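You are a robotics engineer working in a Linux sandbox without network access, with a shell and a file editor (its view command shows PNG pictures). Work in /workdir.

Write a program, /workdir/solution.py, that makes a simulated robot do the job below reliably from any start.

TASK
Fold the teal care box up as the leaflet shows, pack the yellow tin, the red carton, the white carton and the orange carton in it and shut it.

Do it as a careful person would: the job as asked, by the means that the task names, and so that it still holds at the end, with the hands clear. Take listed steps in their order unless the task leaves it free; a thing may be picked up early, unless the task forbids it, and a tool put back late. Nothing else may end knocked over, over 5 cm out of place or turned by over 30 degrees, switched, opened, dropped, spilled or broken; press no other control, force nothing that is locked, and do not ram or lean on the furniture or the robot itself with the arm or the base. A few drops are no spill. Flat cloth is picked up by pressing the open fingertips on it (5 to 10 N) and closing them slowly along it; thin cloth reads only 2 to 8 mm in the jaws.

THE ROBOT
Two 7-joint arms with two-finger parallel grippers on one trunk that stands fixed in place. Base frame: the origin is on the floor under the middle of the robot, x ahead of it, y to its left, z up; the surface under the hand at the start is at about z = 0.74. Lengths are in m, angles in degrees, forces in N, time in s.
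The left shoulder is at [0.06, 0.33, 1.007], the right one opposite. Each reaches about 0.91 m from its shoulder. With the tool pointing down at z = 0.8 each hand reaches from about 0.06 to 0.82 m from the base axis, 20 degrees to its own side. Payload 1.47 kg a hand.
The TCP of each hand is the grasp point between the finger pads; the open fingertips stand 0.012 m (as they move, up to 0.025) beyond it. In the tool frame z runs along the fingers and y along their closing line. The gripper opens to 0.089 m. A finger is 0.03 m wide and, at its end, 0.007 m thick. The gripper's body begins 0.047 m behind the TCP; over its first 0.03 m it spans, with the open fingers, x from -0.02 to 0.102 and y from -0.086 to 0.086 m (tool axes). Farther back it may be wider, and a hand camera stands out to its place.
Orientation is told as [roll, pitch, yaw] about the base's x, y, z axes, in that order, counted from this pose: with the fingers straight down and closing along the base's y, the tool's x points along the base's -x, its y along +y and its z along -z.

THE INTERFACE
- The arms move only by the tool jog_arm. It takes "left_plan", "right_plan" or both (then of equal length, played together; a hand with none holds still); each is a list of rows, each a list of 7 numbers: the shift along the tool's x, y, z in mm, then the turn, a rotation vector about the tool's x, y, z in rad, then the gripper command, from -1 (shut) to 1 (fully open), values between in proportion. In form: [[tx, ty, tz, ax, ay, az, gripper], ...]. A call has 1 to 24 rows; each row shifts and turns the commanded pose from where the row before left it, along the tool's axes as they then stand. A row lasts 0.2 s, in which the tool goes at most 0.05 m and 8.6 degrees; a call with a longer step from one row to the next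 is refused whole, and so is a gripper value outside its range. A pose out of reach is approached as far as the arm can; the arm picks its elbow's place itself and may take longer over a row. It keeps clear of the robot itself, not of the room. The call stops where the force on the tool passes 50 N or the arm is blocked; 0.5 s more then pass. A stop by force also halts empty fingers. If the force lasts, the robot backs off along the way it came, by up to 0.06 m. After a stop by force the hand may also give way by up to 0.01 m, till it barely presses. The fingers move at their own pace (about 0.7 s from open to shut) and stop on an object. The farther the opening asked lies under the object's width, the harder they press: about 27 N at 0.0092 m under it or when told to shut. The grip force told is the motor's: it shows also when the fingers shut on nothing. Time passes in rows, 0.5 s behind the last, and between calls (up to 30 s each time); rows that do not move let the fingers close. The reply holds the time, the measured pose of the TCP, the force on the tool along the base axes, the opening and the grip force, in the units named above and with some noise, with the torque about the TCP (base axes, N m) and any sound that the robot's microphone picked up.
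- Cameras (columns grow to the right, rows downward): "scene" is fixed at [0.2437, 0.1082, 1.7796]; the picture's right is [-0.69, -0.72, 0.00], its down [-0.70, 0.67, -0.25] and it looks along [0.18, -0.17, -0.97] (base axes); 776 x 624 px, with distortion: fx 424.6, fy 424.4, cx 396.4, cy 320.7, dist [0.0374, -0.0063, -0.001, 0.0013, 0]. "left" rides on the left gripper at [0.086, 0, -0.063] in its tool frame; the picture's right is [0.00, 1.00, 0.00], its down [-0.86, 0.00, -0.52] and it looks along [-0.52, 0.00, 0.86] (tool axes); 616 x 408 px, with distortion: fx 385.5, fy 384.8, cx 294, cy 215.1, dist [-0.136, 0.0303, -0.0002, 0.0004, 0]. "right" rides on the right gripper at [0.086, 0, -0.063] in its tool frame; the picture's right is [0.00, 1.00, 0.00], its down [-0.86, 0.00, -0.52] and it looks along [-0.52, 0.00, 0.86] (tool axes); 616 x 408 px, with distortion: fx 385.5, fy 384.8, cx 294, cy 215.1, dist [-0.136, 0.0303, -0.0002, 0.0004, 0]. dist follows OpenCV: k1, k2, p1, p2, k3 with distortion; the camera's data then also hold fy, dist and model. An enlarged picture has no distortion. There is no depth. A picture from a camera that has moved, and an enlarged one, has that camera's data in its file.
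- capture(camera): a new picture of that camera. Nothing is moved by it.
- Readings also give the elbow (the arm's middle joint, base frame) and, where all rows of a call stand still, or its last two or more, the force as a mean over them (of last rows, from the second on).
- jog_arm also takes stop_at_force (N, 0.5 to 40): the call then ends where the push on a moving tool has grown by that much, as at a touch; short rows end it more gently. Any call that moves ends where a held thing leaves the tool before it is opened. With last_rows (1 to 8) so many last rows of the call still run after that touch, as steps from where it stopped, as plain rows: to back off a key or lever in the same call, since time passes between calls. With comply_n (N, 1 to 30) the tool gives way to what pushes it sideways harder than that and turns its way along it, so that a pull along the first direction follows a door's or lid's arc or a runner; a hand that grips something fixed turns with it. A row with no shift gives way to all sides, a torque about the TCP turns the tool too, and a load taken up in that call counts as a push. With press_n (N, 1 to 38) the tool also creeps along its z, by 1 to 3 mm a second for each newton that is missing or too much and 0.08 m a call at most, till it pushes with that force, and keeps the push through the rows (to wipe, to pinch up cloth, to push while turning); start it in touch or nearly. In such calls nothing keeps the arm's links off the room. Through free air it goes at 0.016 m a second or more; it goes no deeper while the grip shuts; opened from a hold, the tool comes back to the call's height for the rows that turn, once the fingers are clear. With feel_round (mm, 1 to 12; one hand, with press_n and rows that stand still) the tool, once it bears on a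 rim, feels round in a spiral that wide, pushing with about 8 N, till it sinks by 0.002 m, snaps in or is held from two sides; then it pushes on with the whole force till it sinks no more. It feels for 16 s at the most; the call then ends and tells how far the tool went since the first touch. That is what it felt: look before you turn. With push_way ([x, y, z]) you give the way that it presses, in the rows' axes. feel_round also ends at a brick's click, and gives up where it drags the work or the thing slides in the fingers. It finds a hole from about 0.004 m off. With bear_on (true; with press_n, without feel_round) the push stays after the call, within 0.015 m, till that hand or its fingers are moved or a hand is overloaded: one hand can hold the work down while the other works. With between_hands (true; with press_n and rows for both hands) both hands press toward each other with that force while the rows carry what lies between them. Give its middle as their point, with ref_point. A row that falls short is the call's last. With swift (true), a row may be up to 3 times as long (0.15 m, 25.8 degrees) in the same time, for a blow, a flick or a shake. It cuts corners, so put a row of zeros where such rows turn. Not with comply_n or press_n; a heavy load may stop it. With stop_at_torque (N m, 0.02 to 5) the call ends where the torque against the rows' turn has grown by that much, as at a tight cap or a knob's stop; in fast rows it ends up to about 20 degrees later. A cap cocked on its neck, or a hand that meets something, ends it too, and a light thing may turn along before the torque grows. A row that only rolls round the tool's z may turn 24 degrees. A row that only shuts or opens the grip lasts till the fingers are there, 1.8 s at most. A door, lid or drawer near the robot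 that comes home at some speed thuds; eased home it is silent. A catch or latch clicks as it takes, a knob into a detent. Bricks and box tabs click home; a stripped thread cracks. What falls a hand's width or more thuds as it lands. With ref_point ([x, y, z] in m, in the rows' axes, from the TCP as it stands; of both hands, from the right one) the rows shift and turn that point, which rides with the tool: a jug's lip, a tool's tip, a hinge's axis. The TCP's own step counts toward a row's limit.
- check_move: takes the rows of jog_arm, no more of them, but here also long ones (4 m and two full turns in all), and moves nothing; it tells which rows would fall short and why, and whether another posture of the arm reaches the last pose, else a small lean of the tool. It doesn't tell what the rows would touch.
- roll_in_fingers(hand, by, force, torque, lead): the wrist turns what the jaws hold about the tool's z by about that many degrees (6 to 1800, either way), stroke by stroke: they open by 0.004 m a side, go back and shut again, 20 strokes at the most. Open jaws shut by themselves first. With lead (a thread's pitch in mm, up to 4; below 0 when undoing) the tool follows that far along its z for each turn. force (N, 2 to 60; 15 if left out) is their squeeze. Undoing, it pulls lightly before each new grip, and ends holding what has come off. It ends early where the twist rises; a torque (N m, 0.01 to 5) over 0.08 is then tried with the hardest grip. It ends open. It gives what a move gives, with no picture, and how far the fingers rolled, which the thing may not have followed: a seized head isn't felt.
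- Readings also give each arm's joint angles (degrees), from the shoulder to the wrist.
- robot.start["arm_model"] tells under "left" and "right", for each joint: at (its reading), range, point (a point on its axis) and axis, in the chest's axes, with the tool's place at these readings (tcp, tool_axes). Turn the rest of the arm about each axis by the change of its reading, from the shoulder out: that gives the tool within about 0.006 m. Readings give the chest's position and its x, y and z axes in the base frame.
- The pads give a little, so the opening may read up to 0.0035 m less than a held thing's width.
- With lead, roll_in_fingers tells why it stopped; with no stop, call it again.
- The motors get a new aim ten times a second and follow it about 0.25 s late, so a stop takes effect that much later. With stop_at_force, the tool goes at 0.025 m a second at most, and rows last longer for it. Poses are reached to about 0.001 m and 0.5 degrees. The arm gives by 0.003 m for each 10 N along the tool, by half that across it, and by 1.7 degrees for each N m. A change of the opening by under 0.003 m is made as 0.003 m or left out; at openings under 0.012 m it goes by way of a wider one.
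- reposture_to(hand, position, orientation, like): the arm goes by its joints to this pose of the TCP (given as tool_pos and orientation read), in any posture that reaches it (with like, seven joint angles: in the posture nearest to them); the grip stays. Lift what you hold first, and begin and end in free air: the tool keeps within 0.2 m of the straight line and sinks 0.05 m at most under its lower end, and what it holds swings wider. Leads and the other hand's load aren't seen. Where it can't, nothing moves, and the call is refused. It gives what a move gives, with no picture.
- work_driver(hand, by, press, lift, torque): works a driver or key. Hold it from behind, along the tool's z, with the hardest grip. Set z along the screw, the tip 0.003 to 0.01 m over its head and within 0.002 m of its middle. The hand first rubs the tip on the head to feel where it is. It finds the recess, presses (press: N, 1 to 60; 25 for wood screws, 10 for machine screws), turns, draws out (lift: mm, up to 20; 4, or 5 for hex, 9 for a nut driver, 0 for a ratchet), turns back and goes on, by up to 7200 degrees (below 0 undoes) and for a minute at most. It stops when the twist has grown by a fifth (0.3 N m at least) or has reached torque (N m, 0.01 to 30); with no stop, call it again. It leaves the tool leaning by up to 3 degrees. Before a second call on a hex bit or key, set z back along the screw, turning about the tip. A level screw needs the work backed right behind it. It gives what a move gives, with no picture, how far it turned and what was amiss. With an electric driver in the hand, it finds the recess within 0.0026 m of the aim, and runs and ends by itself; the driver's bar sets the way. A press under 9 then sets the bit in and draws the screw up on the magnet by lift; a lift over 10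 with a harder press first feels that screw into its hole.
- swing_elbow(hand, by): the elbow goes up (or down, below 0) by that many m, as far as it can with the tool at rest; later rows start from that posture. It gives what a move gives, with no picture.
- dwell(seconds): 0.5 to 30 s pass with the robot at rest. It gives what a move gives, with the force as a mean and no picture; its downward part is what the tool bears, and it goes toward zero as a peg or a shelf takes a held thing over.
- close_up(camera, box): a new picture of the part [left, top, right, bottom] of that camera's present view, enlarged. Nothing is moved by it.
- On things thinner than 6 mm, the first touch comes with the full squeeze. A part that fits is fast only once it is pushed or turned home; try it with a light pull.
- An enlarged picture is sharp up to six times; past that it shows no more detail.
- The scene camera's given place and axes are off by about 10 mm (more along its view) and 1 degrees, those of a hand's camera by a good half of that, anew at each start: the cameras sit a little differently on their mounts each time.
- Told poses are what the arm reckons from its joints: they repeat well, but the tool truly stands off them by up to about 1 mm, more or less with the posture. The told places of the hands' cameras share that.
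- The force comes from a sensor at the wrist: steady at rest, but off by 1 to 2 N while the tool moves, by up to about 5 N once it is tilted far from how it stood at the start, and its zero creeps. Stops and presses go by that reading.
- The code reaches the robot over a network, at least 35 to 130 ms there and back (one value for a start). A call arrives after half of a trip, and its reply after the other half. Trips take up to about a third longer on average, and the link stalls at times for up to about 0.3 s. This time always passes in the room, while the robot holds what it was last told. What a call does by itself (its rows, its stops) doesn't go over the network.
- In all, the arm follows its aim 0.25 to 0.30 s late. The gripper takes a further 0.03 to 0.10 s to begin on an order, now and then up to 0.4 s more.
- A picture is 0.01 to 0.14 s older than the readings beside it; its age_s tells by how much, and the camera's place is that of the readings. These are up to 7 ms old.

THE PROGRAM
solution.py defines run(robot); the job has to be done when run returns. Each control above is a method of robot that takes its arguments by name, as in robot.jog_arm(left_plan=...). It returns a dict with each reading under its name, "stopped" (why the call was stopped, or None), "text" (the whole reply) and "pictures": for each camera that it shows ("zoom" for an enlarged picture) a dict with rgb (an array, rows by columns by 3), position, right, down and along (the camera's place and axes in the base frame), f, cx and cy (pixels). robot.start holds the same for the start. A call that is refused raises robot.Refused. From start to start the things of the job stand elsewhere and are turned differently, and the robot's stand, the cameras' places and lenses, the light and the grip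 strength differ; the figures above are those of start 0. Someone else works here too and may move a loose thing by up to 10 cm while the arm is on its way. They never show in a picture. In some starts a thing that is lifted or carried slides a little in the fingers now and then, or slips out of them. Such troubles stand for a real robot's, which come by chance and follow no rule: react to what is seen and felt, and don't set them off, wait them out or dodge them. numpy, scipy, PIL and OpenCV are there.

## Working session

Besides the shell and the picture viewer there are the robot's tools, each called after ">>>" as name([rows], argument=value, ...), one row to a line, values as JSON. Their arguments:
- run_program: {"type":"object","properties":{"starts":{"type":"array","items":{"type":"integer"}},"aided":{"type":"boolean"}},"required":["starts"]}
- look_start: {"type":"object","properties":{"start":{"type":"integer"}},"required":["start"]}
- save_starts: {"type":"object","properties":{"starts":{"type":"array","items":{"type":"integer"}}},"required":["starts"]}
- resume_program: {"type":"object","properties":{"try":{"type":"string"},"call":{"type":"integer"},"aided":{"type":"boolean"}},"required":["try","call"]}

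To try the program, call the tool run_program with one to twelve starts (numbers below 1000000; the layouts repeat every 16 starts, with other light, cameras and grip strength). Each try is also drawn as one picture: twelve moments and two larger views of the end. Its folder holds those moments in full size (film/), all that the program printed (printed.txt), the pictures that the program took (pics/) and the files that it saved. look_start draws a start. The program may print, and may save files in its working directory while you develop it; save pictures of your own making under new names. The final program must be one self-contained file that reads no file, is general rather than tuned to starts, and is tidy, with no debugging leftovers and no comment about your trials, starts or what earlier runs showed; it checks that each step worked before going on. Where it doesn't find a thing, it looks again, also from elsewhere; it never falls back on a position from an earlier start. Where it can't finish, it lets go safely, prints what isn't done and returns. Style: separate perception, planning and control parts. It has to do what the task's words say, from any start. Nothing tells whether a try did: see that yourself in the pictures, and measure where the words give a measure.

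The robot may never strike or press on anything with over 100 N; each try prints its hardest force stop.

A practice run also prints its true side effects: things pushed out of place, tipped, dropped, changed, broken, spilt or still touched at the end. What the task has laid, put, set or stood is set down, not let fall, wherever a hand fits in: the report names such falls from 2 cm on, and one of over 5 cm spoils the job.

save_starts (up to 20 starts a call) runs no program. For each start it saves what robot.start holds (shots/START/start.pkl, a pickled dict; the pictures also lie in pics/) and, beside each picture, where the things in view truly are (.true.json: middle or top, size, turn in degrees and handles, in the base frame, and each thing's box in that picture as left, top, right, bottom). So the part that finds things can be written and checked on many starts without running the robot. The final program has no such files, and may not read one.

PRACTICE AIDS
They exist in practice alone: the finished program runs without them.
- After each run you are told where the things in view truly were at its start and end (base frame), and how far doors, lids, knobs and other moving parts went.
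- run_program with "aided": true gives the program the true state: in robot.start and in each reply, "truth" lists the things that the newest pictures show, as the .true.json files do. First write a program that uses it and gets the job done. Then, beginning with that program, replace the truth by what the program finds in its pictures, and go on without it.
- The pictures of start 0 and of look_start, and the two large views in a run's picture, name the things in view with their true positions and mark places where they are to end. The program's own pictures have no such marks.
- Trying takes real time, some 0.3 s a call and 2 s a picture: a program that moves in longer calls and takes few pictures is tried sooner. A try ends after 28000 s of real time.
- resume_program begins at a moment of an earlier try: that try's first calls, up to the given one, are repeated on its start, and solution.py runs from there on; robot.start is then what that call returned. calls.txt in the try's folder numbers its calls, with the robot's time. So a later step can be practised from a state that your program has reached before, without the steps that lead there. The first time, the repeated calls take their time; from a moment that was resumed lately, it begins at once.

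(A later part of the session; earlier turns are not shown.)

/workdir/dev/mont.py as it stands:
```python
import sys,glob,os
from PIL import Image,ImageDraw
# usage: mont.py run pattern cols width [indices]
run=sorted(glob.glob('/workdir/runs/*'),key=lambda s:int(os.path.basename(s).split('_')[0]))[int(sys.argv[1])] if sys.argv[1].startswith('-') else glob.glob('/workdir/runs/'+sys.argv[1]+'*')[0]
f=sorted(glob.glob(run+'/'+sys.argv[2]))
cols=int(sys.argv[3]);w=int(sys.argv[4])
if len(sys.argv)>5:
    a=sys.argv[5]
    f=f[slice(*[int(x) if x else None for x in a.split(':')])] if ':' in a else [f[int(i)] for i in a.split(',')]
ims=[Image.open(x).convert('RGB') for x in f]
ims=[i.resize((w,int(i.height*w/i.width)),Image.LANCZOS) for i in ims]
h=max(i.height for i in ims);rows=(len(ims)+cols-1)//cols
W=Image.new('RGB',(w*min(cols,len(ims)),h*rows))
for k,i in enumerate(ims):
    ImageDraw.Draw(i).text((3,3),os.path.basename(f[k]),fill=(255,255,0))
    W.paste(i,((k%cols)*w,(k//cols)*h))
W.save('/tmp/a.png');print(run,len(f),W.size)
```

```bash
cd /workdir; mkdir -p src
cat > src/a_base.py <<'E'
"""Fold the care box, pack it and shut it.

Parts: geometry and the box's measures, perception (Eyes), control (Arms), planning (paths in the box's frame)
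and the job itself (Job). World lengths are in m; lengths in the box's frame are in mm.
"""
from collections import namedtuple

import cv2
import numpy as np
from scipy.optimize import least_squares
from scipy.spatial.transform import Rotation

HANDS = ("left", "right")
UP = np.array([0.0, 0.0, 1.0])
TOOL_DOWN = np.diag([-1.0, 1.0, -1.0])
FULL_OPEN = 88.7
FINGER_END = 7.0
FINGER_HALF_WIDTH = 16.0


class Trouble(Exception):
    """A step that could not be done."""


def vec(*values):
    return np.array(values, float)


def unit(v):
    v = np.asarray(v, float)
    return v / np.linalg.norm(v)


def sind(angle):
    return np.sin(np.radians(angle))


def cosd(angle):
    return np.cos(np.radians(angle))


def wrap(angle, period=360.0):
    return (angle + period / 2) % period - period / 2


def turn(axis, angle):
    return Rotation.from_rotvec(unit(axis) * np.radians(angle)).as_matrix()


def rotvec(matrix):
    return Rotation.from_matrix(matrix).as_rotvec()


def tool_axes(along, camera_side):
    """The tool's axes, from the way the fingers point and the side that the hand camera is on."""
    z = unit(along)
    x = unit(camera_side - z * (z @ camera_side))
    return np.column_stack([x, np.cross(z, x), z])


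def leaning(towards, angle):
    """The way the fingers point when the hand, tips down, leans by that angle towards a level direction."""
    return -unit(towards) * sind(angle) - UP * cosd(angle)


def fingertip_reach(opening):
    """How far the fingertips stand beyond the TCP at an opening (mm): the fingers swing on links."""
    return np.sqrt(55.0 ** 2 - (opening / 2 - 9.0) ** 2) - 29.7


# A pose of a hand: TCP (m), tool axes, opening (mm), and the force (N) that it is to exert at a point (m).
Pose = namedtuple("Pose", "position axes opening force point", defaults=(None, None))


class BoxFrame:
    """Origin under the middle of the box's floor, y towards the lid, x away from the robot, z up, in mm.

    The box and the robot are both symmetric, so the frame is simply mirrored when the lid lies to the right.
    """

    def __init__(self, centre, yaw, table):
        self.origin = vec(centre[0], centre[1], table)
        self.yaw = wrap(yaw)
        self.side = 1.0 if abs(self.yaw) < 90 else -1.0
        self.axes = turn(UP, yaw) @ np.diag([self.side, 1.0, 1.0])

    def world(self, point):
        return self.origin + np.asarray(point, float) @ self.axes.T / 1000

    def local(self, point):
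        return (np.asarray(point, float) - self.origin) @ self.axes * 1000

    def pose(self, point, along, camera_side, opening, finger=None, force=None):
        """The pose that puts the fingertips' middle at a point, or with `finger` (the side that it is on)
        the lower edge of that finger's pad."""
        axes = tool_axes(self.axes @ along, self.axes @ camera_side)
        at = self.world(point)
        offset = self._tip(axes, opening, finger)
        return Pose(at - offset, axes, opening, None if force is None else self.axes @ force, at)

    def tip(self, pose, finger=None):
        """Where that same point of the fingers is in a given pose."""
        return self.local(pose.position + self._tip(pose.axes, pose.opening, finger))

    def _tip(self, axes, opening, finger):
        across = 0.0 if finger is None else np.sign(axes[:, 1] @ self.axes @ finger) * opening / 2
        return axes @ vec(0, across, fingertip_reach(opening)) / 1000


# The blank's measures (mm): creases, free edges and the card's half thickness.
HALF_CARD = 1.5
SIDE_CREASE, SIDE_WIDTH = 101.5, 51.0
EAR_CREASE = 78.2
END_CREASE, WALL_HEIGHT = 81.6, 51.0
ROLL_WIDTH, INNER_HEIGHT = 6.7, 49.3
LID_CREASE, LID_LENGTH = 132.6, 153.0
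WING_CREASE, WING_WIDTH = 97.0, 43.5
FLAP_CREASE, FLAP_WIDTH = 285.6, 43.5

E
cat > src/c_control.py <<'E'

# ---------------------------------------------------------------------------------------------------------------
# Control
# ---------------------------------------------------------------------------------------------------------------

class Kinematics:
    """One arm's chain: places of its joints, inverse kinematics and how it gives under load."""

    STIFFNESS = vec(1500, 1500, 1000, 1000, 1000, 800, 800)

    def __init__(self, start, hand):
        model = start["arm_model"][hand]
        chest, axes = np.array(start["chest position"]), np.array(start["chest axes"]).T
        self.zero = np.radians(model["at"])
        self.limits = np.radians(model["range"])
        self.points = np.array(model["point"]) @ axes.T + chest
        self.axes = np.array([unit(axes @ a) for a in model["axis"]])
        self.tcp = axes @ np.array(model["tcp"]) + chest
        self.tool = Rotation.from_matrix(axes @ np.array(model["tool_axes"]).T).as_matrix()
        self.skew = [np.cross(np.eye(3), a) for a in self.axes]

    def forward(self, joints):
        """TCP, tool axes, a point on each joint's axis and the Jacobian."""
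        rot, shift, points, axes = np.eye(3), np.zeros(3), [], []
        for angle, point, axis, skew in zip(joints - self.zero, self.points, self.axes, self.skew):
            step = np.eye(3) + np.sin(angle) * skew + (1 - np.cos(angle)) * skew @ skew
            points.append(rot @ point + shift)
            axes.append(rot @ axis)
            shift = shift + rot @ (point - step @ point)
            rot = rot @ step
        tcp, points, axes = rot @ self.tcp + shift, np.array(points), np.array(axes)
        return tcp, rot @ self.tool, points, np.vstack([np.cross(axes, tcp - points).T, axes.T])

    def inverse(self, pose, seed, steps=40):
        """The joint angles for a pose, near the seed, and the distance that is left."""
        joints, weights = np.array(seed, float), vec(1, 1, 1, 0.3, 0.3, 0.3)
        for _ in range(steps):
            tcp, axes, _, jacobian = self.forward(joints)
            error = np.r_[pose.position - tcp, rotvec(pose.axes @ axes.T)] * weights
            miss = np.linalg.norm(error)
            if miss < 5e-4:
                break
            jacobian = jacobian * weights[:, None]
            joints += jacobian.T @ np.linalg.solve(jacobian @ jacobian.T + 3e-4 * np.eye(6), error * min(1, 0.1 / miss))
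            joints = np.clip(joints, *self.limits.T)
        return joints, miss

    def aim(self, pose, joints):
        """What to ask of the springy arm so that it stands in the pose while exerting the pose's force."""
        if pose.force is None:
            return pose
        jacobian = self.forward(self.inverse(pose, joints, 6)[0])[3]
        wrench = np.r_[pose.force, np.cross(pose.point - pose.position, pose.force)]
        give = jacobian @ (jacobian.T @ wrench / self.STIFFNESS)
        return Pose(pose.position + give[:3], Rotation.from_rotvec(give[3:]).as_matrix() @ pose.axes, pose.opening)


class Arms:
    """Moves both hands through poses in the base frame and keeps the newest readings."""

    ROWS_PER_CALL = 24
    HOME_JOINTS = vec(20, 10, 0, 95, 0, 70, 0)

    def __init__(self, robot):
        self.robot = robot
        self.state = dict(robot.start)
        self.chain = {hand: Kinematics(robot.start, hand) for hand in HANDS}
        self.aims = {hand: self.pose(hand) for hand in HANDS}

    def call(self, name, **arguments):
        reply = getattr(self.robot, name)(**arguments)
        self.state.update(reply)
        return reply

    def pose(self, hand):
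        axes = Rotation.from_euler("xyz", self.state[hand + "_orientation"], degrees=True).as_matrix() @ TOOL_DOWN
        return Pose(np.array(self.state[hand + "_tool_pos"]), axes, self.opening(hand))

    def opening(self, hand):
        return float(np.clip(self.state[hand + "_gripper_width"] * 1000, 0, FULL_OPEN))

    def force(self, hand):
        """The force on the tool."""
        return np.array(self.state[hand + "_ft_force"])

    def joints(self, hand):
        return np.radians(self.state[hand + "_joint angles"])

    def reposture(self, hand, pose):
        """Goes to a pose in free air, into the elbow-up posture that leaves the wrist most room to turn."""
        chain = self.chain[hand]
        found = [chain.inverse(pose, np.radians(self.HOME_JOINTS + vec(0, 0, 0, 0, 0, 0, roll)))
                 for roll in (-110, 0, 110)]
        like = min(found, key=lambda f: 1000 * f[1] + np.abs(f[0][[2, 4, 6]]).sum())[0]
        angles = Rotation.from_matrix(pose.axes @ TOOL_DOWN).as_euler("xyz", degrees=True)
        self.call("reposture_to", hand=hand, position=pose.position.tolist(), orientation=angles.tolist(),
                  like=np.degrees(like).tolist())
        self.aims[hand] = pose._replace(opening=self.aims[hand].opening, force=None)

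    def follow(self, paths, step=45.0, rest=0, **options):
        """Plays lists of poses, one list for each hand named, at most `step` mm a row. Tells if it was stopped."""
        plans = self._rows(paths, step / 1000, rest)
        for first in range(0, len(next(iter(plans.values()))), self.ROWS_PER_CALL):
            part = {hand: plan[first:first + self.ROWS_PER_CALL] for hand, plan in plans.items()}
            reply = self.call("jog_arm", **{hand + "_plan": self._relative(hand, poses) for hand, poses in part.items()},
                              **options)
            short = any("out of reach" in key for key in reply)
            if reply["stopped"] or short:
                for hand in part:
                    self.aims[hand] = self.pose(hand)._replace(opening=self.aims[hand].opening)
                if short:
                    raise Trouble("a pose was out of the arm's reach")
                return True
        return False

    def move(self, hand, *poses, **options):
        return self.follow({hand: poses}, **options)

    def feel(self, hand, pose, force=3.0, step=4.0):
        """Goes slowly towards a pose and tells if the hand touched something on the way."""
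        return self.move(hand, pose, step=step, stop_at_force=force)

    def _rows(self, paths, step, rest):
        count = max(len(path) for path in paths.values())
        last = {hand: self.aims[hand] for hand in paths}
        plans = {hand: [] for hand in paths}
        for index in range(count):
            goals = {hand: self.chain[hand].aim(path[min(index, len(path) - 1)], self.joints(hand))
                     for hand, path in paths.items()}
            turns = {hand: rotvec(last[hand].axes.T @ goals[hand].axes) for hand in paths}
            rows = int(np.ceil(max(1e-3, *(np.linalg.norm(goals[h].position - last[h].position) / step for h in paths),
                                   *(np.linalg.norm(t) / np.radians(8.4) for t in turns.values()))))
            for hand, goal in goals.items():
                begin = last[hand]
                plans[hand] += [Pose(begin.position + (goal.position - begin.position) * part,
                                     begin.axes @ Rotation.from_rotvec(turns[hand] * part).as_matrix(), goal.opening)
                                for part in np.arange(1, rows + 1) / rows]
            last = goals
        return {hand: plan + plan[-1:] * rest for hand, plan in plans.items()}

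    def _relative(self, hand, poses):
        rows = []
        for pose in poses:
            last = self.aims[hand]
            rows.append([*(last.axes.T @ (pose.position - last.position) * 1000).tolist(),
                         *rotvec(last.axes.T @ pose.axes).tolist(),
                         float(np.clip(2 * pose.opening / FULL_OPEN - 1, -1, 1))])
            self.aims[hand] = pose
        return rows

E
cat > dev/harness.py <<'E'

# ======== dev harness ========
import pickle as _pk, base64 as _b64, traceback as _tb
np.set_printoptions(precision=1,suppress=True,linewidth=160)
class _Spy:
    def __init__(s,robot,n): s.r=robot; s.start=robot.start; s.Refused=robot.Refused; s.n=n; s.log=[]; s.job=None; s.truth=robot.start.get('truth')
    def __getattr__(s,name):
        f=getattr(s.r,name)
        def g(**k):
            r=f(**k); s.n+=1
            if 'truth' in r: s.truth=r['truth']
            extra=[l for l in r['text'].split('\n') if not l.startswith(('left_','right_','chest','time','left joints','right joints')) and 'times; it' not in l and not l.startswith(('the things','truth'))]
            extra=[l[:170] for l in extra if l.strip() and 'changed by as much' not in l]
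            if extra and name not in('capture','close_up'): print('   !',s.n,extra)
            if s.job and 'left_tool_pos' in r: s.log.append((s.n,name,dict(s.job.arms.aims),{a:b for a,b in r.items() if a not in('pictures','text')}))
            return r
        return g
SHORT={'left side':'ls','right side':'rs','left front ear':'lfe','right front ear':'rfe','left back ear':'lbe','right back ear':'rbe','front wall':'fw','wall top':'wt','inner wall':'iw','back wall':'bw','lid':'lid','lid flap':'flap','left lid wing':'lw','right lid wing':'rw'}
def truth(job): return {t['name'].replace('teal care box ',''):t for t in (job.arms.robot.truth or [])}
def rep(job,tag,*hands,finger=None):
    t=truth(job); b=t.get('teal care box'); s=f"{job.arms.robot.n} {job.arms.state['time']:.0f}s {tag}"
    for h in hands: s+=f" |{h[0]} {job.box.tip(job.arms.pose(h),finger)} F{job.box.axes.T@job.arms.force(h)} w{job.arms.opening(h):.0f}"
    s+=' | '+' '.join(f"{SHORT[n]}={v['now']:.0f}" for n,v in sorted(t.items()) if 'now' in v and abs(v['now'])>1.5)
    if b and getattr(job,'box',None): s+=f" d{job.box.local(b['centre'])[:2].round()} {wrap(b['yaw']-job.box.yaw):.0f}"+(f" tilt{b['tilt']}" if b['tilt'] else '')
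    print(s)
def true_box(job):
    t=truth(job); b=t['teal care box']; pts=[(vec(0,0),b['centre'][:2])]
    for n,p in(('lid',(0,132.6)),('back wall',(0,81.6)),('front wall',(0,-81.6)),('left side',(-101.5,0)),('right side',(101.5,0)),('lid flap',(0,285.6)),('wall top',(0,-132.6))):
        if n in t and abs(t[n]['pivot'][2]-.7415)<.0016: pts.append((vec(*p)/1000,t[n]['pivot'][:2]))
    f=lambda x: np.r_[np.concatenate([x[:2]+turn(UP,x[2])[:2,:2]@p-q for p,q in pts]),wrap(x[2]-b['yaw'])*.001]
    x=least_squares(f,[*b['centre'][:2],b['yaw']]).x
    return BoxFrame(x[:2],x[2],0.74)
def snap(job,point=(0,0,0),half=0.2):
    c=job.scene0; d=job.box.world(point)-c['position']; z=d@c['along']; u=c['cx']+c['f']*(d@c['right'])/z; v=c['cy']+c['f']*(d@c['down'])/z; w=c['f']*half/z
    job.arms.robot.close_up(camera='scene',box=[int(max(0,u-w)),int(max(0,v-w*.8)),int(min(775,u+w)),int(min(623,v+w*.8))])
def checkpoint(job,name):
    r=job.arms.robot; job.arms.robot=None; st=job.arms.state; job.arms.state={k:v for k,v in st.items() if k not in('pictures','text')}
    try: open(f'ck_{name}.pkl','wb').write(_pk.dumps((r.n,_plain(job))))
    except Exception as e: print('ck failed',e)
    job.arms.robot=r; print(f'== ck {name} call {r.n} t {st["time"]}')
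def _plain(o):
    if isinstance(o,tuple) and hasattr(o,'_fields'): return ('@nt',type(o).__name__,[_plain(x) for x in o])
    if isinstance(o,dict): return {k:_plain(v) for k,v in o.items()}
    if isinstance(o,list): return [_plain(v) for v in o]
    if type(o).__name__ in globals() and isinstance(globals()[type(o).__name__],type) and hasattr(o,'__dict__'): return ('@ob',type(o).__name__,{k:_plain(v) for k,v in o.__dict__.items() if not(k=='arms' and type(o).__name__!='Job')})
    return o
def _live(o):
    if isinstance(o,tuple) and len(o)==3 and isinstance(o[0],str) and o[0]=='@nt': return globals()[o[1]](*[_live(x) for x in o[2]])
    if isinstance(o,tuple) and len(o)==3 and isinstance(o[0],str) and o[0]=='@ob':
        x=object.__new__(globals()[o[1]]); x.__dict__.update({k:_live(v) for k,v in o[2].items()}); return x
    if isinstance(o,dict): return {k:_live(v) for k,v in o.items()}
    if isinstance(o,list): return [_live(v) for v in o]
    return o
def run(robot):
    if CK:
        n,j=_pk.loads(_b64.b64decode(CK)); job=_live(j); spy=_Spy(robot,n); job.arms.robot=spy
        if hasattr(job,'eyes'): job.eyes.arms=job.arms
    else:
        spy=_Spy(robot,0); job=Job(spy); job.scene0={k:v for k,v in robot.start['pictures']['scene'].items() if k!='rgb'}
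    spy.job=job
    try: experiment(job)
    except Exception: print(_tb.format_exc()[-900:])
    open('log.pkl','wb').write(_pk.dumps(_plain([list(x) for x in spy.log])))
E
cat > dev/build.py <<'E'
#!/usr/bin/env python3
# build.py final | build.py experiment.py [run_prefix checkpoint]
import sys,glob,base64,pickle
s=''.join(open(f).read() for f in sorted(glob.glob('/workdir/src/*.py')))
if sys.argv[1]!='final':
    ck=None
    if len(sys.argv)>2:
        f=glob.glob(f'/workdir/runs/{sys.argv[2]}*/**/ck_{sys.argv[3]}.pkl',recursive=True)[0]; b=open(f,'rb').read(); ck=base64.b64encode(b).decode(); print(f,'call',pickle.loads(b)[0])
    s+=open('/workdir/dev/harness.py').read()+f'\nCK={ck!r}\n'+open('/workdir/dev/'+sys.argv[1]).read()
compile(s,'solution.py','exec'); open('/workdir/solution.py','w').write(s)
E
chmod +x dev/build.py
cat > src/d_plan.py <<'E'

# ---------------------------------------------------------------------------------------------------------------
# Planning: paths of the fingers in the box's frame
# ---------------------------------------------------------------------------------------------------------------

X, Y = vec(1, 0, 0), vec(0, 1, 0)
CREASE_MOMENT = 170.0   # N mm: what a long crease resists with


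class Panel:
    """A flat panel that is folded up and over by the pad of the open gripper's outer finger."""

    LEAN = 3.5   # the other finger stays clear of the card

    def __init__(self, crease, outwards, width, camera_side):
        self.crease = vec(crease[0], crease[1], HALF_CARD)
        self.out, self.width, self.camera_side = outwards, width, camera_side
        self.along = leaning(outwards, self.LEAN)

    def radial(self, angle):
        return self.out * cosd(angle) + UP * sind(angle)

    def onwards(self, angle):
        return self.radial(angle + 90)

    def pad(self, box, point, force=None):
        return box.pose(point, self.along, self.camera_side, FULL_OPEN, finger=self.out, force=force)

    def outside(self, gap, height):
        """A point beyond the flat panel's free edge."""
        return self.crease + self.out * (self.width + gap) + UP * (height - HALF_CARD)

    def prising(self, box, contact, angle, grip):
        """From a touch on the flat panel's edge: press on that edge, and take it up along its arc by friction."""
        hinge = contact - self.out * self.width
        path = [self.pad(box, contact, -self.out * grip)] * 2
        for a in np.linspace(0, angle, 9)[1:]:
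            force = -self.radial(a) * grip + self.onwards(a) * min(1.0, a / 20) * CREASE_MOMENT / self.width
            path.append(self.pad(box, hinge + self.radial(a) * self.width, force))
        return path

    def under_edge(self, angle, overlap):
        """Where the pad's lower edge is when it reaches that far past the panel's free edge."""
        if angle < 90 - self.LEAN:
            edge = self.crease + self.radial(angle) * self.width - self.onwards(angle) * HALF_CARD
            return edge + self.along * overlap
        return self.crease + self.radial(angle) * (self.width - overlap) - self.onwards(angle) * HALF_CARD

    def folding(self, box, first, last, overlap, grip):
        """Takes the panel along its arc, the pad first on its edge and then on its outer face."""
        path = []
        for a in np.linspace(first, last, int(abs(last - first) / 8) + 2):
            force = (self.onwards(a) * min(1.0, (a - first) / 20) * CREASE_MOMENT / self.width
                     - self.radial(a) * grip * max(0.0, 1 - a / 60))
            path.append(self.pad(box, self.under_edge(a, overlap), force))
        return path

    def angle_at(self, point):
        """The panel's angle when its outer face passes through a point."""
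        arm = point - self.crease
        reach, height = arm @ self.out, arm[2]
        return np.degrees(np.arctan2(height, reach) + np.arcsin(HALF_CARD / np.hypot(reach, height)))


def holding(box, point, own_side, press=None, lift=0.0, lean=30.0):
    """Shut fingers on the card at a point, the hand leaning to its own side to leave room for the other."""
    height = 2 * HALF_CARD + FINGER_END * sind(lean) + lift
    return box.pose(vec(point[0], point[1], height), leaning(own_side, lean), X, 0.0,
                    force=None if press is None else -UP * press)

E
cat > src/e_job.py <<'E'

# ---------------------------------------------------------------------------------------------------------------
# The job
# ---------------------------------------------------------------------------------------------------------------

class Job:
    def __init__(self, robot):
        self.arms = Arms(robot)
        self.box = None

    @property
    def lid_hand(self):
        return "left" if self.box.side > 0 else "right"

    @property
    def front_hand(self):
        return "right" if self.box.side > 0 else "left"

    def own_side(self, hand):
        return Y if hand == self.lid_hand else -Y

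    def raised(self, pose, height):
        """The pose, unloaded, with the fingertips at that height (mm) over the table."""
        rise = height - self.box.tip(pose)[2]
        return Pose(pose.position + UP * rise / 1000, pose.axes, pose.opening)

    def travel(self, hand, pose, height=90.0, **options):
        """Goes up, across and down to a pose."""
        here = self.arms.aims[hand]
        path = [self.raised(here, height)] if self.box.tip(here)[2] < height - 5 else []
        if self.box.tip(pose)[2] < height - 5:
            path.append(self.raised(pose, height))
        return self.arms.move(hand, *path, pose, **options)

    def hold(self, hand, point, press):
        """Holds the card down on the table."""
        side = self.own_side(hand)
        self.travel(hand, holding(self.box, point, side, lift=5))
        if not self.arms.feel(hand, holding(self.box, point, side, lift=-7)):
            raise Trouble("found nothing to hold down")
        touch = self.arms.pose(hand)
        self.arms.move(hand, touch._replace(opening=0.0, force=-UP * press, point=self.box.world(self.box.tip(touch))),
                       step=8)

    def prise(self, hand, panel, angle, grip):
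        """Lifts a panel that lies flat on the table far enough for it to keep a bend."""
        box, arms = self.box, self.arms
        self.travel(hand, panel.pad(box, panel.outside(6, 5)))
        if not arms.feel(hand, panel.pad(box, panel.outside(6, -5))):
            raise Trouble("did not feel the table")
        height = box.tip(arms.pose(hand), panel.out)[2] + 0.2
        rep(self, "table", hand, finger=panel.out)
        if not arms.feel(hand, panel.pad(box, panel.outside(-6, height))):
            return False
        rep(self, "edge", hand, finger=panel.out)
        contact = box.tip(arms.pose(hand), panel.out)
        contact[2] = height
        arms.move(hand, *panel.prising(box, contact, angle, grip))
        rep(self, "prised", hand, finger=panel.out)
        return box.axes.T @ arms.force(hand) @ panel.onwards(angle) < -1.0
E
cat > dev/x1.py <<'E'
def experiment(job):
    a=job.arms; job.box=true_box(job); B=job.box; F,L=job.front_hand,job.lid_hand
    for h,sg in(('left',1),('right',-1)): a.reposture(h,Pose(vec(.45,.3*sg,1.02),tool_axes(-UP,vec(0,sg,0)),88.7))
    a.robot.capture(camera='scene')
    # drag
    T=BoxFrame((0.455+0.12,-0.15),0,0.74)
    P=lambda b,z,f=None: b.pose(vec(0,0,z),-UP,-Y,88.7,force=f)
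    job.travel(F,P(B,8)); a.feel(F,P(B,-4)); rep(job,'touch',F); z=B.tip(a.pose(F))[2]
    a.move(F,P(B,z,-UP*10)); rep(job,'press',F)
    a.move(F,P(T,z,-UP*10),step=15); job.box=T; rep(job,'drag',F)
    a.move(F,P(T,z+1),P(T,100)); rep(job,'up',F)
    job.box=B=true_box(job); print(B.origin*1000,B.yaw)
    for h,views in((F,[((-20,-60,230),-Y,10),((-20,0,230),X,0),((0,0,200),-X*.7-Y*.7,15),((0,-250,200),-Y,0)]),(L,[((0,150,230),Y,10),((-20,130,230),X,0),((0,130,200),-X*.7+Y*.7,15)])):
        for p,c,l in views:
            a.move(h,B.pose(vec(*p),leaning(-c,l),c,88.7)); a.robot.capture(camera=h)
    job.hold(L,(0,62),25); rep(job,'hold',L)
    checkpoint(job,'held')
    far=Panel((SIDE_CREASE,-25),X,SIDE_WIDTH,-Y)
    print(job.prise(F,far,42,9)); rep(job,'L',L)
    a.move(F,far.pad(B,far.outside(6,36)),far.pad(B,far.outside(6,4))); rep(job,'off',F,finger=X)
    p=far.folding(B,17,150,12,6)
    a.move(F,*p[:7]); rep(job,'mid',F,finger=X)
    a.move(F,*p[7:]); rep(job,'end',F,finger=X); print(far.angle_at(B.tip(a.pose(F),X)))
    for f in(8,12):
        a.move(F,far.pad(B,far.under_edge(150,12),far.onwards(150)*f)); rep(job,f,F,finger=X); print(far.angle_at(B.tip(a.pose(F),X)))
    a.move(F,*[far.pad(B,far.under_edge(t,12)) for t in(140,120,100,80,60)]); rep(job,'rel',F,L)
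    near=Panel((-SIDE_CREASE,-25),-X,SIDE_WIDTH,-Y)
    job.travel(F,near.pad(B,near.outside(6,-10))); rep(job,'near',F,finger=-X)
    p=near.folding(B,0,150,12,6)
    a.move(F,*p[:4]); rep(job,'mid',F,finger=-X)
    a.move(F,*p[4:9]); rep(job,'mid',F,finger=-X)
    a.move(F,*p[9:],near.pad(B,near.under_edge(150,12),near.onwards(150)*12)); rep(job,'end',F,finger=-X); print(near.angle_at(B.tip(a.pose(F),-X)))
    a.move(F,*[near.pad(B,near.under_edge(t,12)) for t in(140,120,100,80,60)]); rep(job,'rel',F,L)
    a.move(F,job.raised(a.aims[F],90))
    checkpoint(job,'sides')
E
dev/build.py x1.py
```

```text
(no output)
```

>>> run_program(starts=[3], aided=true)

```text
start 3: the program ran to its end; ended at 36 s after 21 calls; force stops 0; side effects: none; picture: runs/010_start3/film.png
truly, at the start (base frame, m): teal care box middle [0.612, -0.19, 0.741], turned 3.0 degrees; yellow tin middle [0.72, 0.224, 0.75], turned 55.0 degrees; teal care box inside top [0.612, -0.188, 0.743], turned 3.0 degrees; red carton middle [0.524, 0.265, 0.75], turned 102.0 degrees; white carton middle [0.505, -0.397, 0.749], turned 117.0 degrees; orange carton middle [0.712, -0.453, 0.75], turned 111.0 degrees; teal care box left front ear middle [0.49, -0.304, 0.741], turned to -0.0 degrees (shut 90.0, open 0.0); teal care box inner wall middle [0.62, -0.354, 0.741], turned to -0.0 degrees (shut 90.0, open 0.0); teal care box wall top middle [0.619, -0.326, 0.741], turned to -0.0 degrees (shut 90.0, open 0.0); teal care box front wall middle [0.617, -0.297, 0.741], turned to -0.0 degrees (shut 90.0, open 0.0); teal care box left lid wing middle [0.485, 0.017, 0.741], turned to 0.0 degrees (shut 90.0, open 0.0); teal care box lid flap middle [0.597, 0.116, 0.741],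 turned to 0.0 degrees (shut 90.0, open 0.0); teal care box left side middle [0.485, -0.196, 0.741], turned to 0.0 degrees (shut 90.0, open 0.0); teal care box lid middle [0.602, 0.019, 0.741], turned to 0.0 degrees (shut 90.0, open 0.0); teal care box left back ear middle [0.48, -0.09, 0.741], turned to 0.0 degrees (shut 90.0, open 0.0); teal care box right front ear middle [0.744, -0.291, 0.741], turned to -0.0 degrees (shut 90.0, open 0.0)
truly, at the end (base frame, m): teal care box middle [0.59, -0.164, 0.742], turned 1.0 degrees; yellow tin middle [0.72, 0.224, 0.75], turned 55.0 degrees; teal care box inside top [0.59, -0.163, 0.743], turned 1.0 degrees; red carton middle [0.524, 0.265, 0.75], turned 102.0 degrees; white carton middle [0.503, -0.398, 0.749], turned 121.0 degrees; orange carton middle [0.712, -0.453, 0.75], turned 111.0 degrees; teal care box back wall middle [0.588, -0.057, 0.742], turned to -0.0 degrees (shut 90.0, open 0.0); teal care box inner wall middle [0.594, -0.329, 0.742], turned to 0.0 degrees (shut 90.0, open 0.0); teal care box lid middle [0.586, 0.045, 0.741], turned to 0.0 degrees (shut 90.0, open 0.0); teal care box wall top middle [0.593, -0.3, 0.742], turned to 0.0 degrees (shut 90.0, open 0.0); teal care box left back ear middle [0.461, -0.06, 0.742], turned to 0.1 degrees (shut 90.0, open 0.0); teal care box right back ear middle [0.715, -0.055, 0.742], turned to 0.1 degrees (shut 90.0, open 0.0); teal care box front wall middle [0.593, -0.272, 0.742], turned to 0.0 degrees (shut 90.0, open 0.0); teal care box left lid wing middle [0.469, 0.046, 0.742], turned to 0.0 degrees (shut 90.0, open 0.0); teal care box right lid wing middle [0.702, 0.051, 0.742], turned to 0.0 degrees (shut 90.0, open 0.0); teal care box lid flap middle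 [0.584, 0.142, 0.741], turned to 0.0 degrees (shut 90.0, open 0.0)
truly, parts that move: teal care box left front ear turns from 90 (shut) to 0 (open) degrees: -0 at the start, -0 to -0 on the way, 0 at the end; teal care box inner wall turns from 90 (shut) to 0 (open) degrees: -0 at the start, -0 to -0 on the way, 0 at the end; teal care box wall top turns from 90 (shut) to 0 (open) degrees: -0 at the start, -0 to -0 on the way, 0 at the end; teal care box front wall turns from 90 (shut) to 0 (open) degrees: -0 at the start, -0 to -0 on the way, 0 at the end; teal care box left lid wing turns from 90 (shut) to 0 (open) degrees: 0 at the start, 0 to 0 on the way, 0 at the end; teal care box lid flap turns from 90 (shut) to 0 (open) degrees: 0 at the start, 0 to 0 on the way, 0 at the end; teal care box left side turns from 90 (shut) to 0 (open) degrees: 0 at the start, 0 to 0.1 on the way, 0.1 at the end; teal care box lid turns from 90 (shut) to 0 (open) degrees: 0 at the start, 0 to 0 on the way, 0 at the end
5 12s touch |r [-0.   0.4  2.5] F[-0.1 -0.2  0.7] w89 |  d[-0.  0.] 0
6 13s press |r [-1.4 -0.   2.6] F[0.3 1.  4.2] w89 |  d[-0.  0.] 0
7 15s drag |r [-1.  -2.5  2.5] F[ 1.6 -1.6  5.7] w89 |  d[ 16. -15.] 1
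8 16s up |r [-0.1 -0.6 99.8] F[-0.3 -0.2  0.2] w89 |  d[ 15. -14.] 1
[ 590.4 -164.4  740. ] 1.2121540157998254
   ! 21 ['left hand out of reach, approached as far as the arm can: row 14 (row 14: the arm is stretched; short by 0.002 m and 6.0 degrees)']
Traceback (most recent call last):
  File "solution.py", line 460, in run
    try: experiment(job)
         ~~~~~~~~~~^^^^^
  File "solution.py", line 479, in experiment
    a.move(h,B.pose(vec(*p),leaning(-c,l),c,88.7)); a.robot.capture(camera=h)
    ~~~~~~^^^^^^^^^^^^^^^^^^^^^^^^^^^^^^^^^^^^^^^^
  File "solution.py", line 236, in move
    return self.follow({hand: poses}, **options)
           ~~~~~~~~~~~^^^^^^^^^^^^^^^^^^^^^^^^^^
  File "solution.py", line 231, in follow
    raise Trouble("a pose was out of the arm's reach")
<run_path>.Trouble: a pose was out of the arm's reach
```

```bash
cd /workdir; R=$(ls -d runs/* | tail -1); head -c 1000 $R/printed.txt | cut -c1-260; ls $R; ls $R/pics | wc -l
```

```text
5 12s touch |r [-0.   0.4  2.5] F[-0.1 -0.2  0.7] w89 |  d[-0.  0.] 0
6 13s press |r [-1.4 -0.   2.6] F[0.3 1.  4.2] w89 |  d[-0.  0.] 0
7 15s drag |r [-1.  -2.5  2.5] F[ 1.6 -1.6  5.7] w89 |  d[ 16. -15.] 1
8 16s up |r [-0.1 -0.6 99.8] F[-0.3 -0.2  0.2] w89 |  d[ 15. -14.] 1
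[ 590.4 -164.4  740. ] 1.2121540157998254
   ! 21 ['left hand out of reach, approached as far as the arm can: row 14 (row 14: the arm is stretched; short by 0.002 m and 6.0 degrees)']
Traceback (most recent call last):
  File "solution.py", line 460, in run
    try: experiment(job)
         ~~~~~~~~~~^^^^^
  File "solution.py", line 479, in experiment
    a.move(h,B.pose(vec(*p),leaning(-c,l),c,88.7)); a.robot.capture(camera=h)
    ~~~~~~^^^^^^^^^^^^^^^^^^^^^^^^^^^^^^^^^^^^^^^^
  File "solution.py", line 236, in move
    return self.follow({hand: poses}, **options)
           ~~~~~~~~~~~^^^^^^^^^^^^^^^^^^^^^^^^^^
  File "solution.py", line 231, in follow
    raise Trouble("a pose was out of the arm's reach")
<run_
calls.txt
film
film.png
log.pkl
pics
printed.txt
solution.py
20
```

```bash
cd /workdir; ls; ls src dev runs; wc -l src/*.py dev/*.py
```

```text
dev
pics
runs
shots
solution.py
src
start0
dev:
build.py
e1.py
e2.py
e3.py
e4.py
geo.py
harness.py
kin.py
lib0.py
mont.py
ortho.py
outline.py
true_poses.npy
x1.py

runs:
002_start3
003_start3
004_start3
005_start3
006_start3
007_start3
008_start3
009_start3
010_start3

src:
a_base.py
c_control.py
d_plan.py
e_job.py
  119 src/a_base.py
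  150 src/c_control.py
   70 src/d_plan.py
   60 src/e_job.py
   10 dev/build.py
   13 dev/e1.py
   32 dev/e2.py
    7 dev/e3.py
   18 dev/e4.py
   32 dev/geo.py
   63 dev/harness.py
   39 dev/kin.py
   72 dev/lib0.py
   17 dev/mont.py
   18 dev/ortho.py
   16 dev/outline.py
   35 dev/x1.py
  771 total
```

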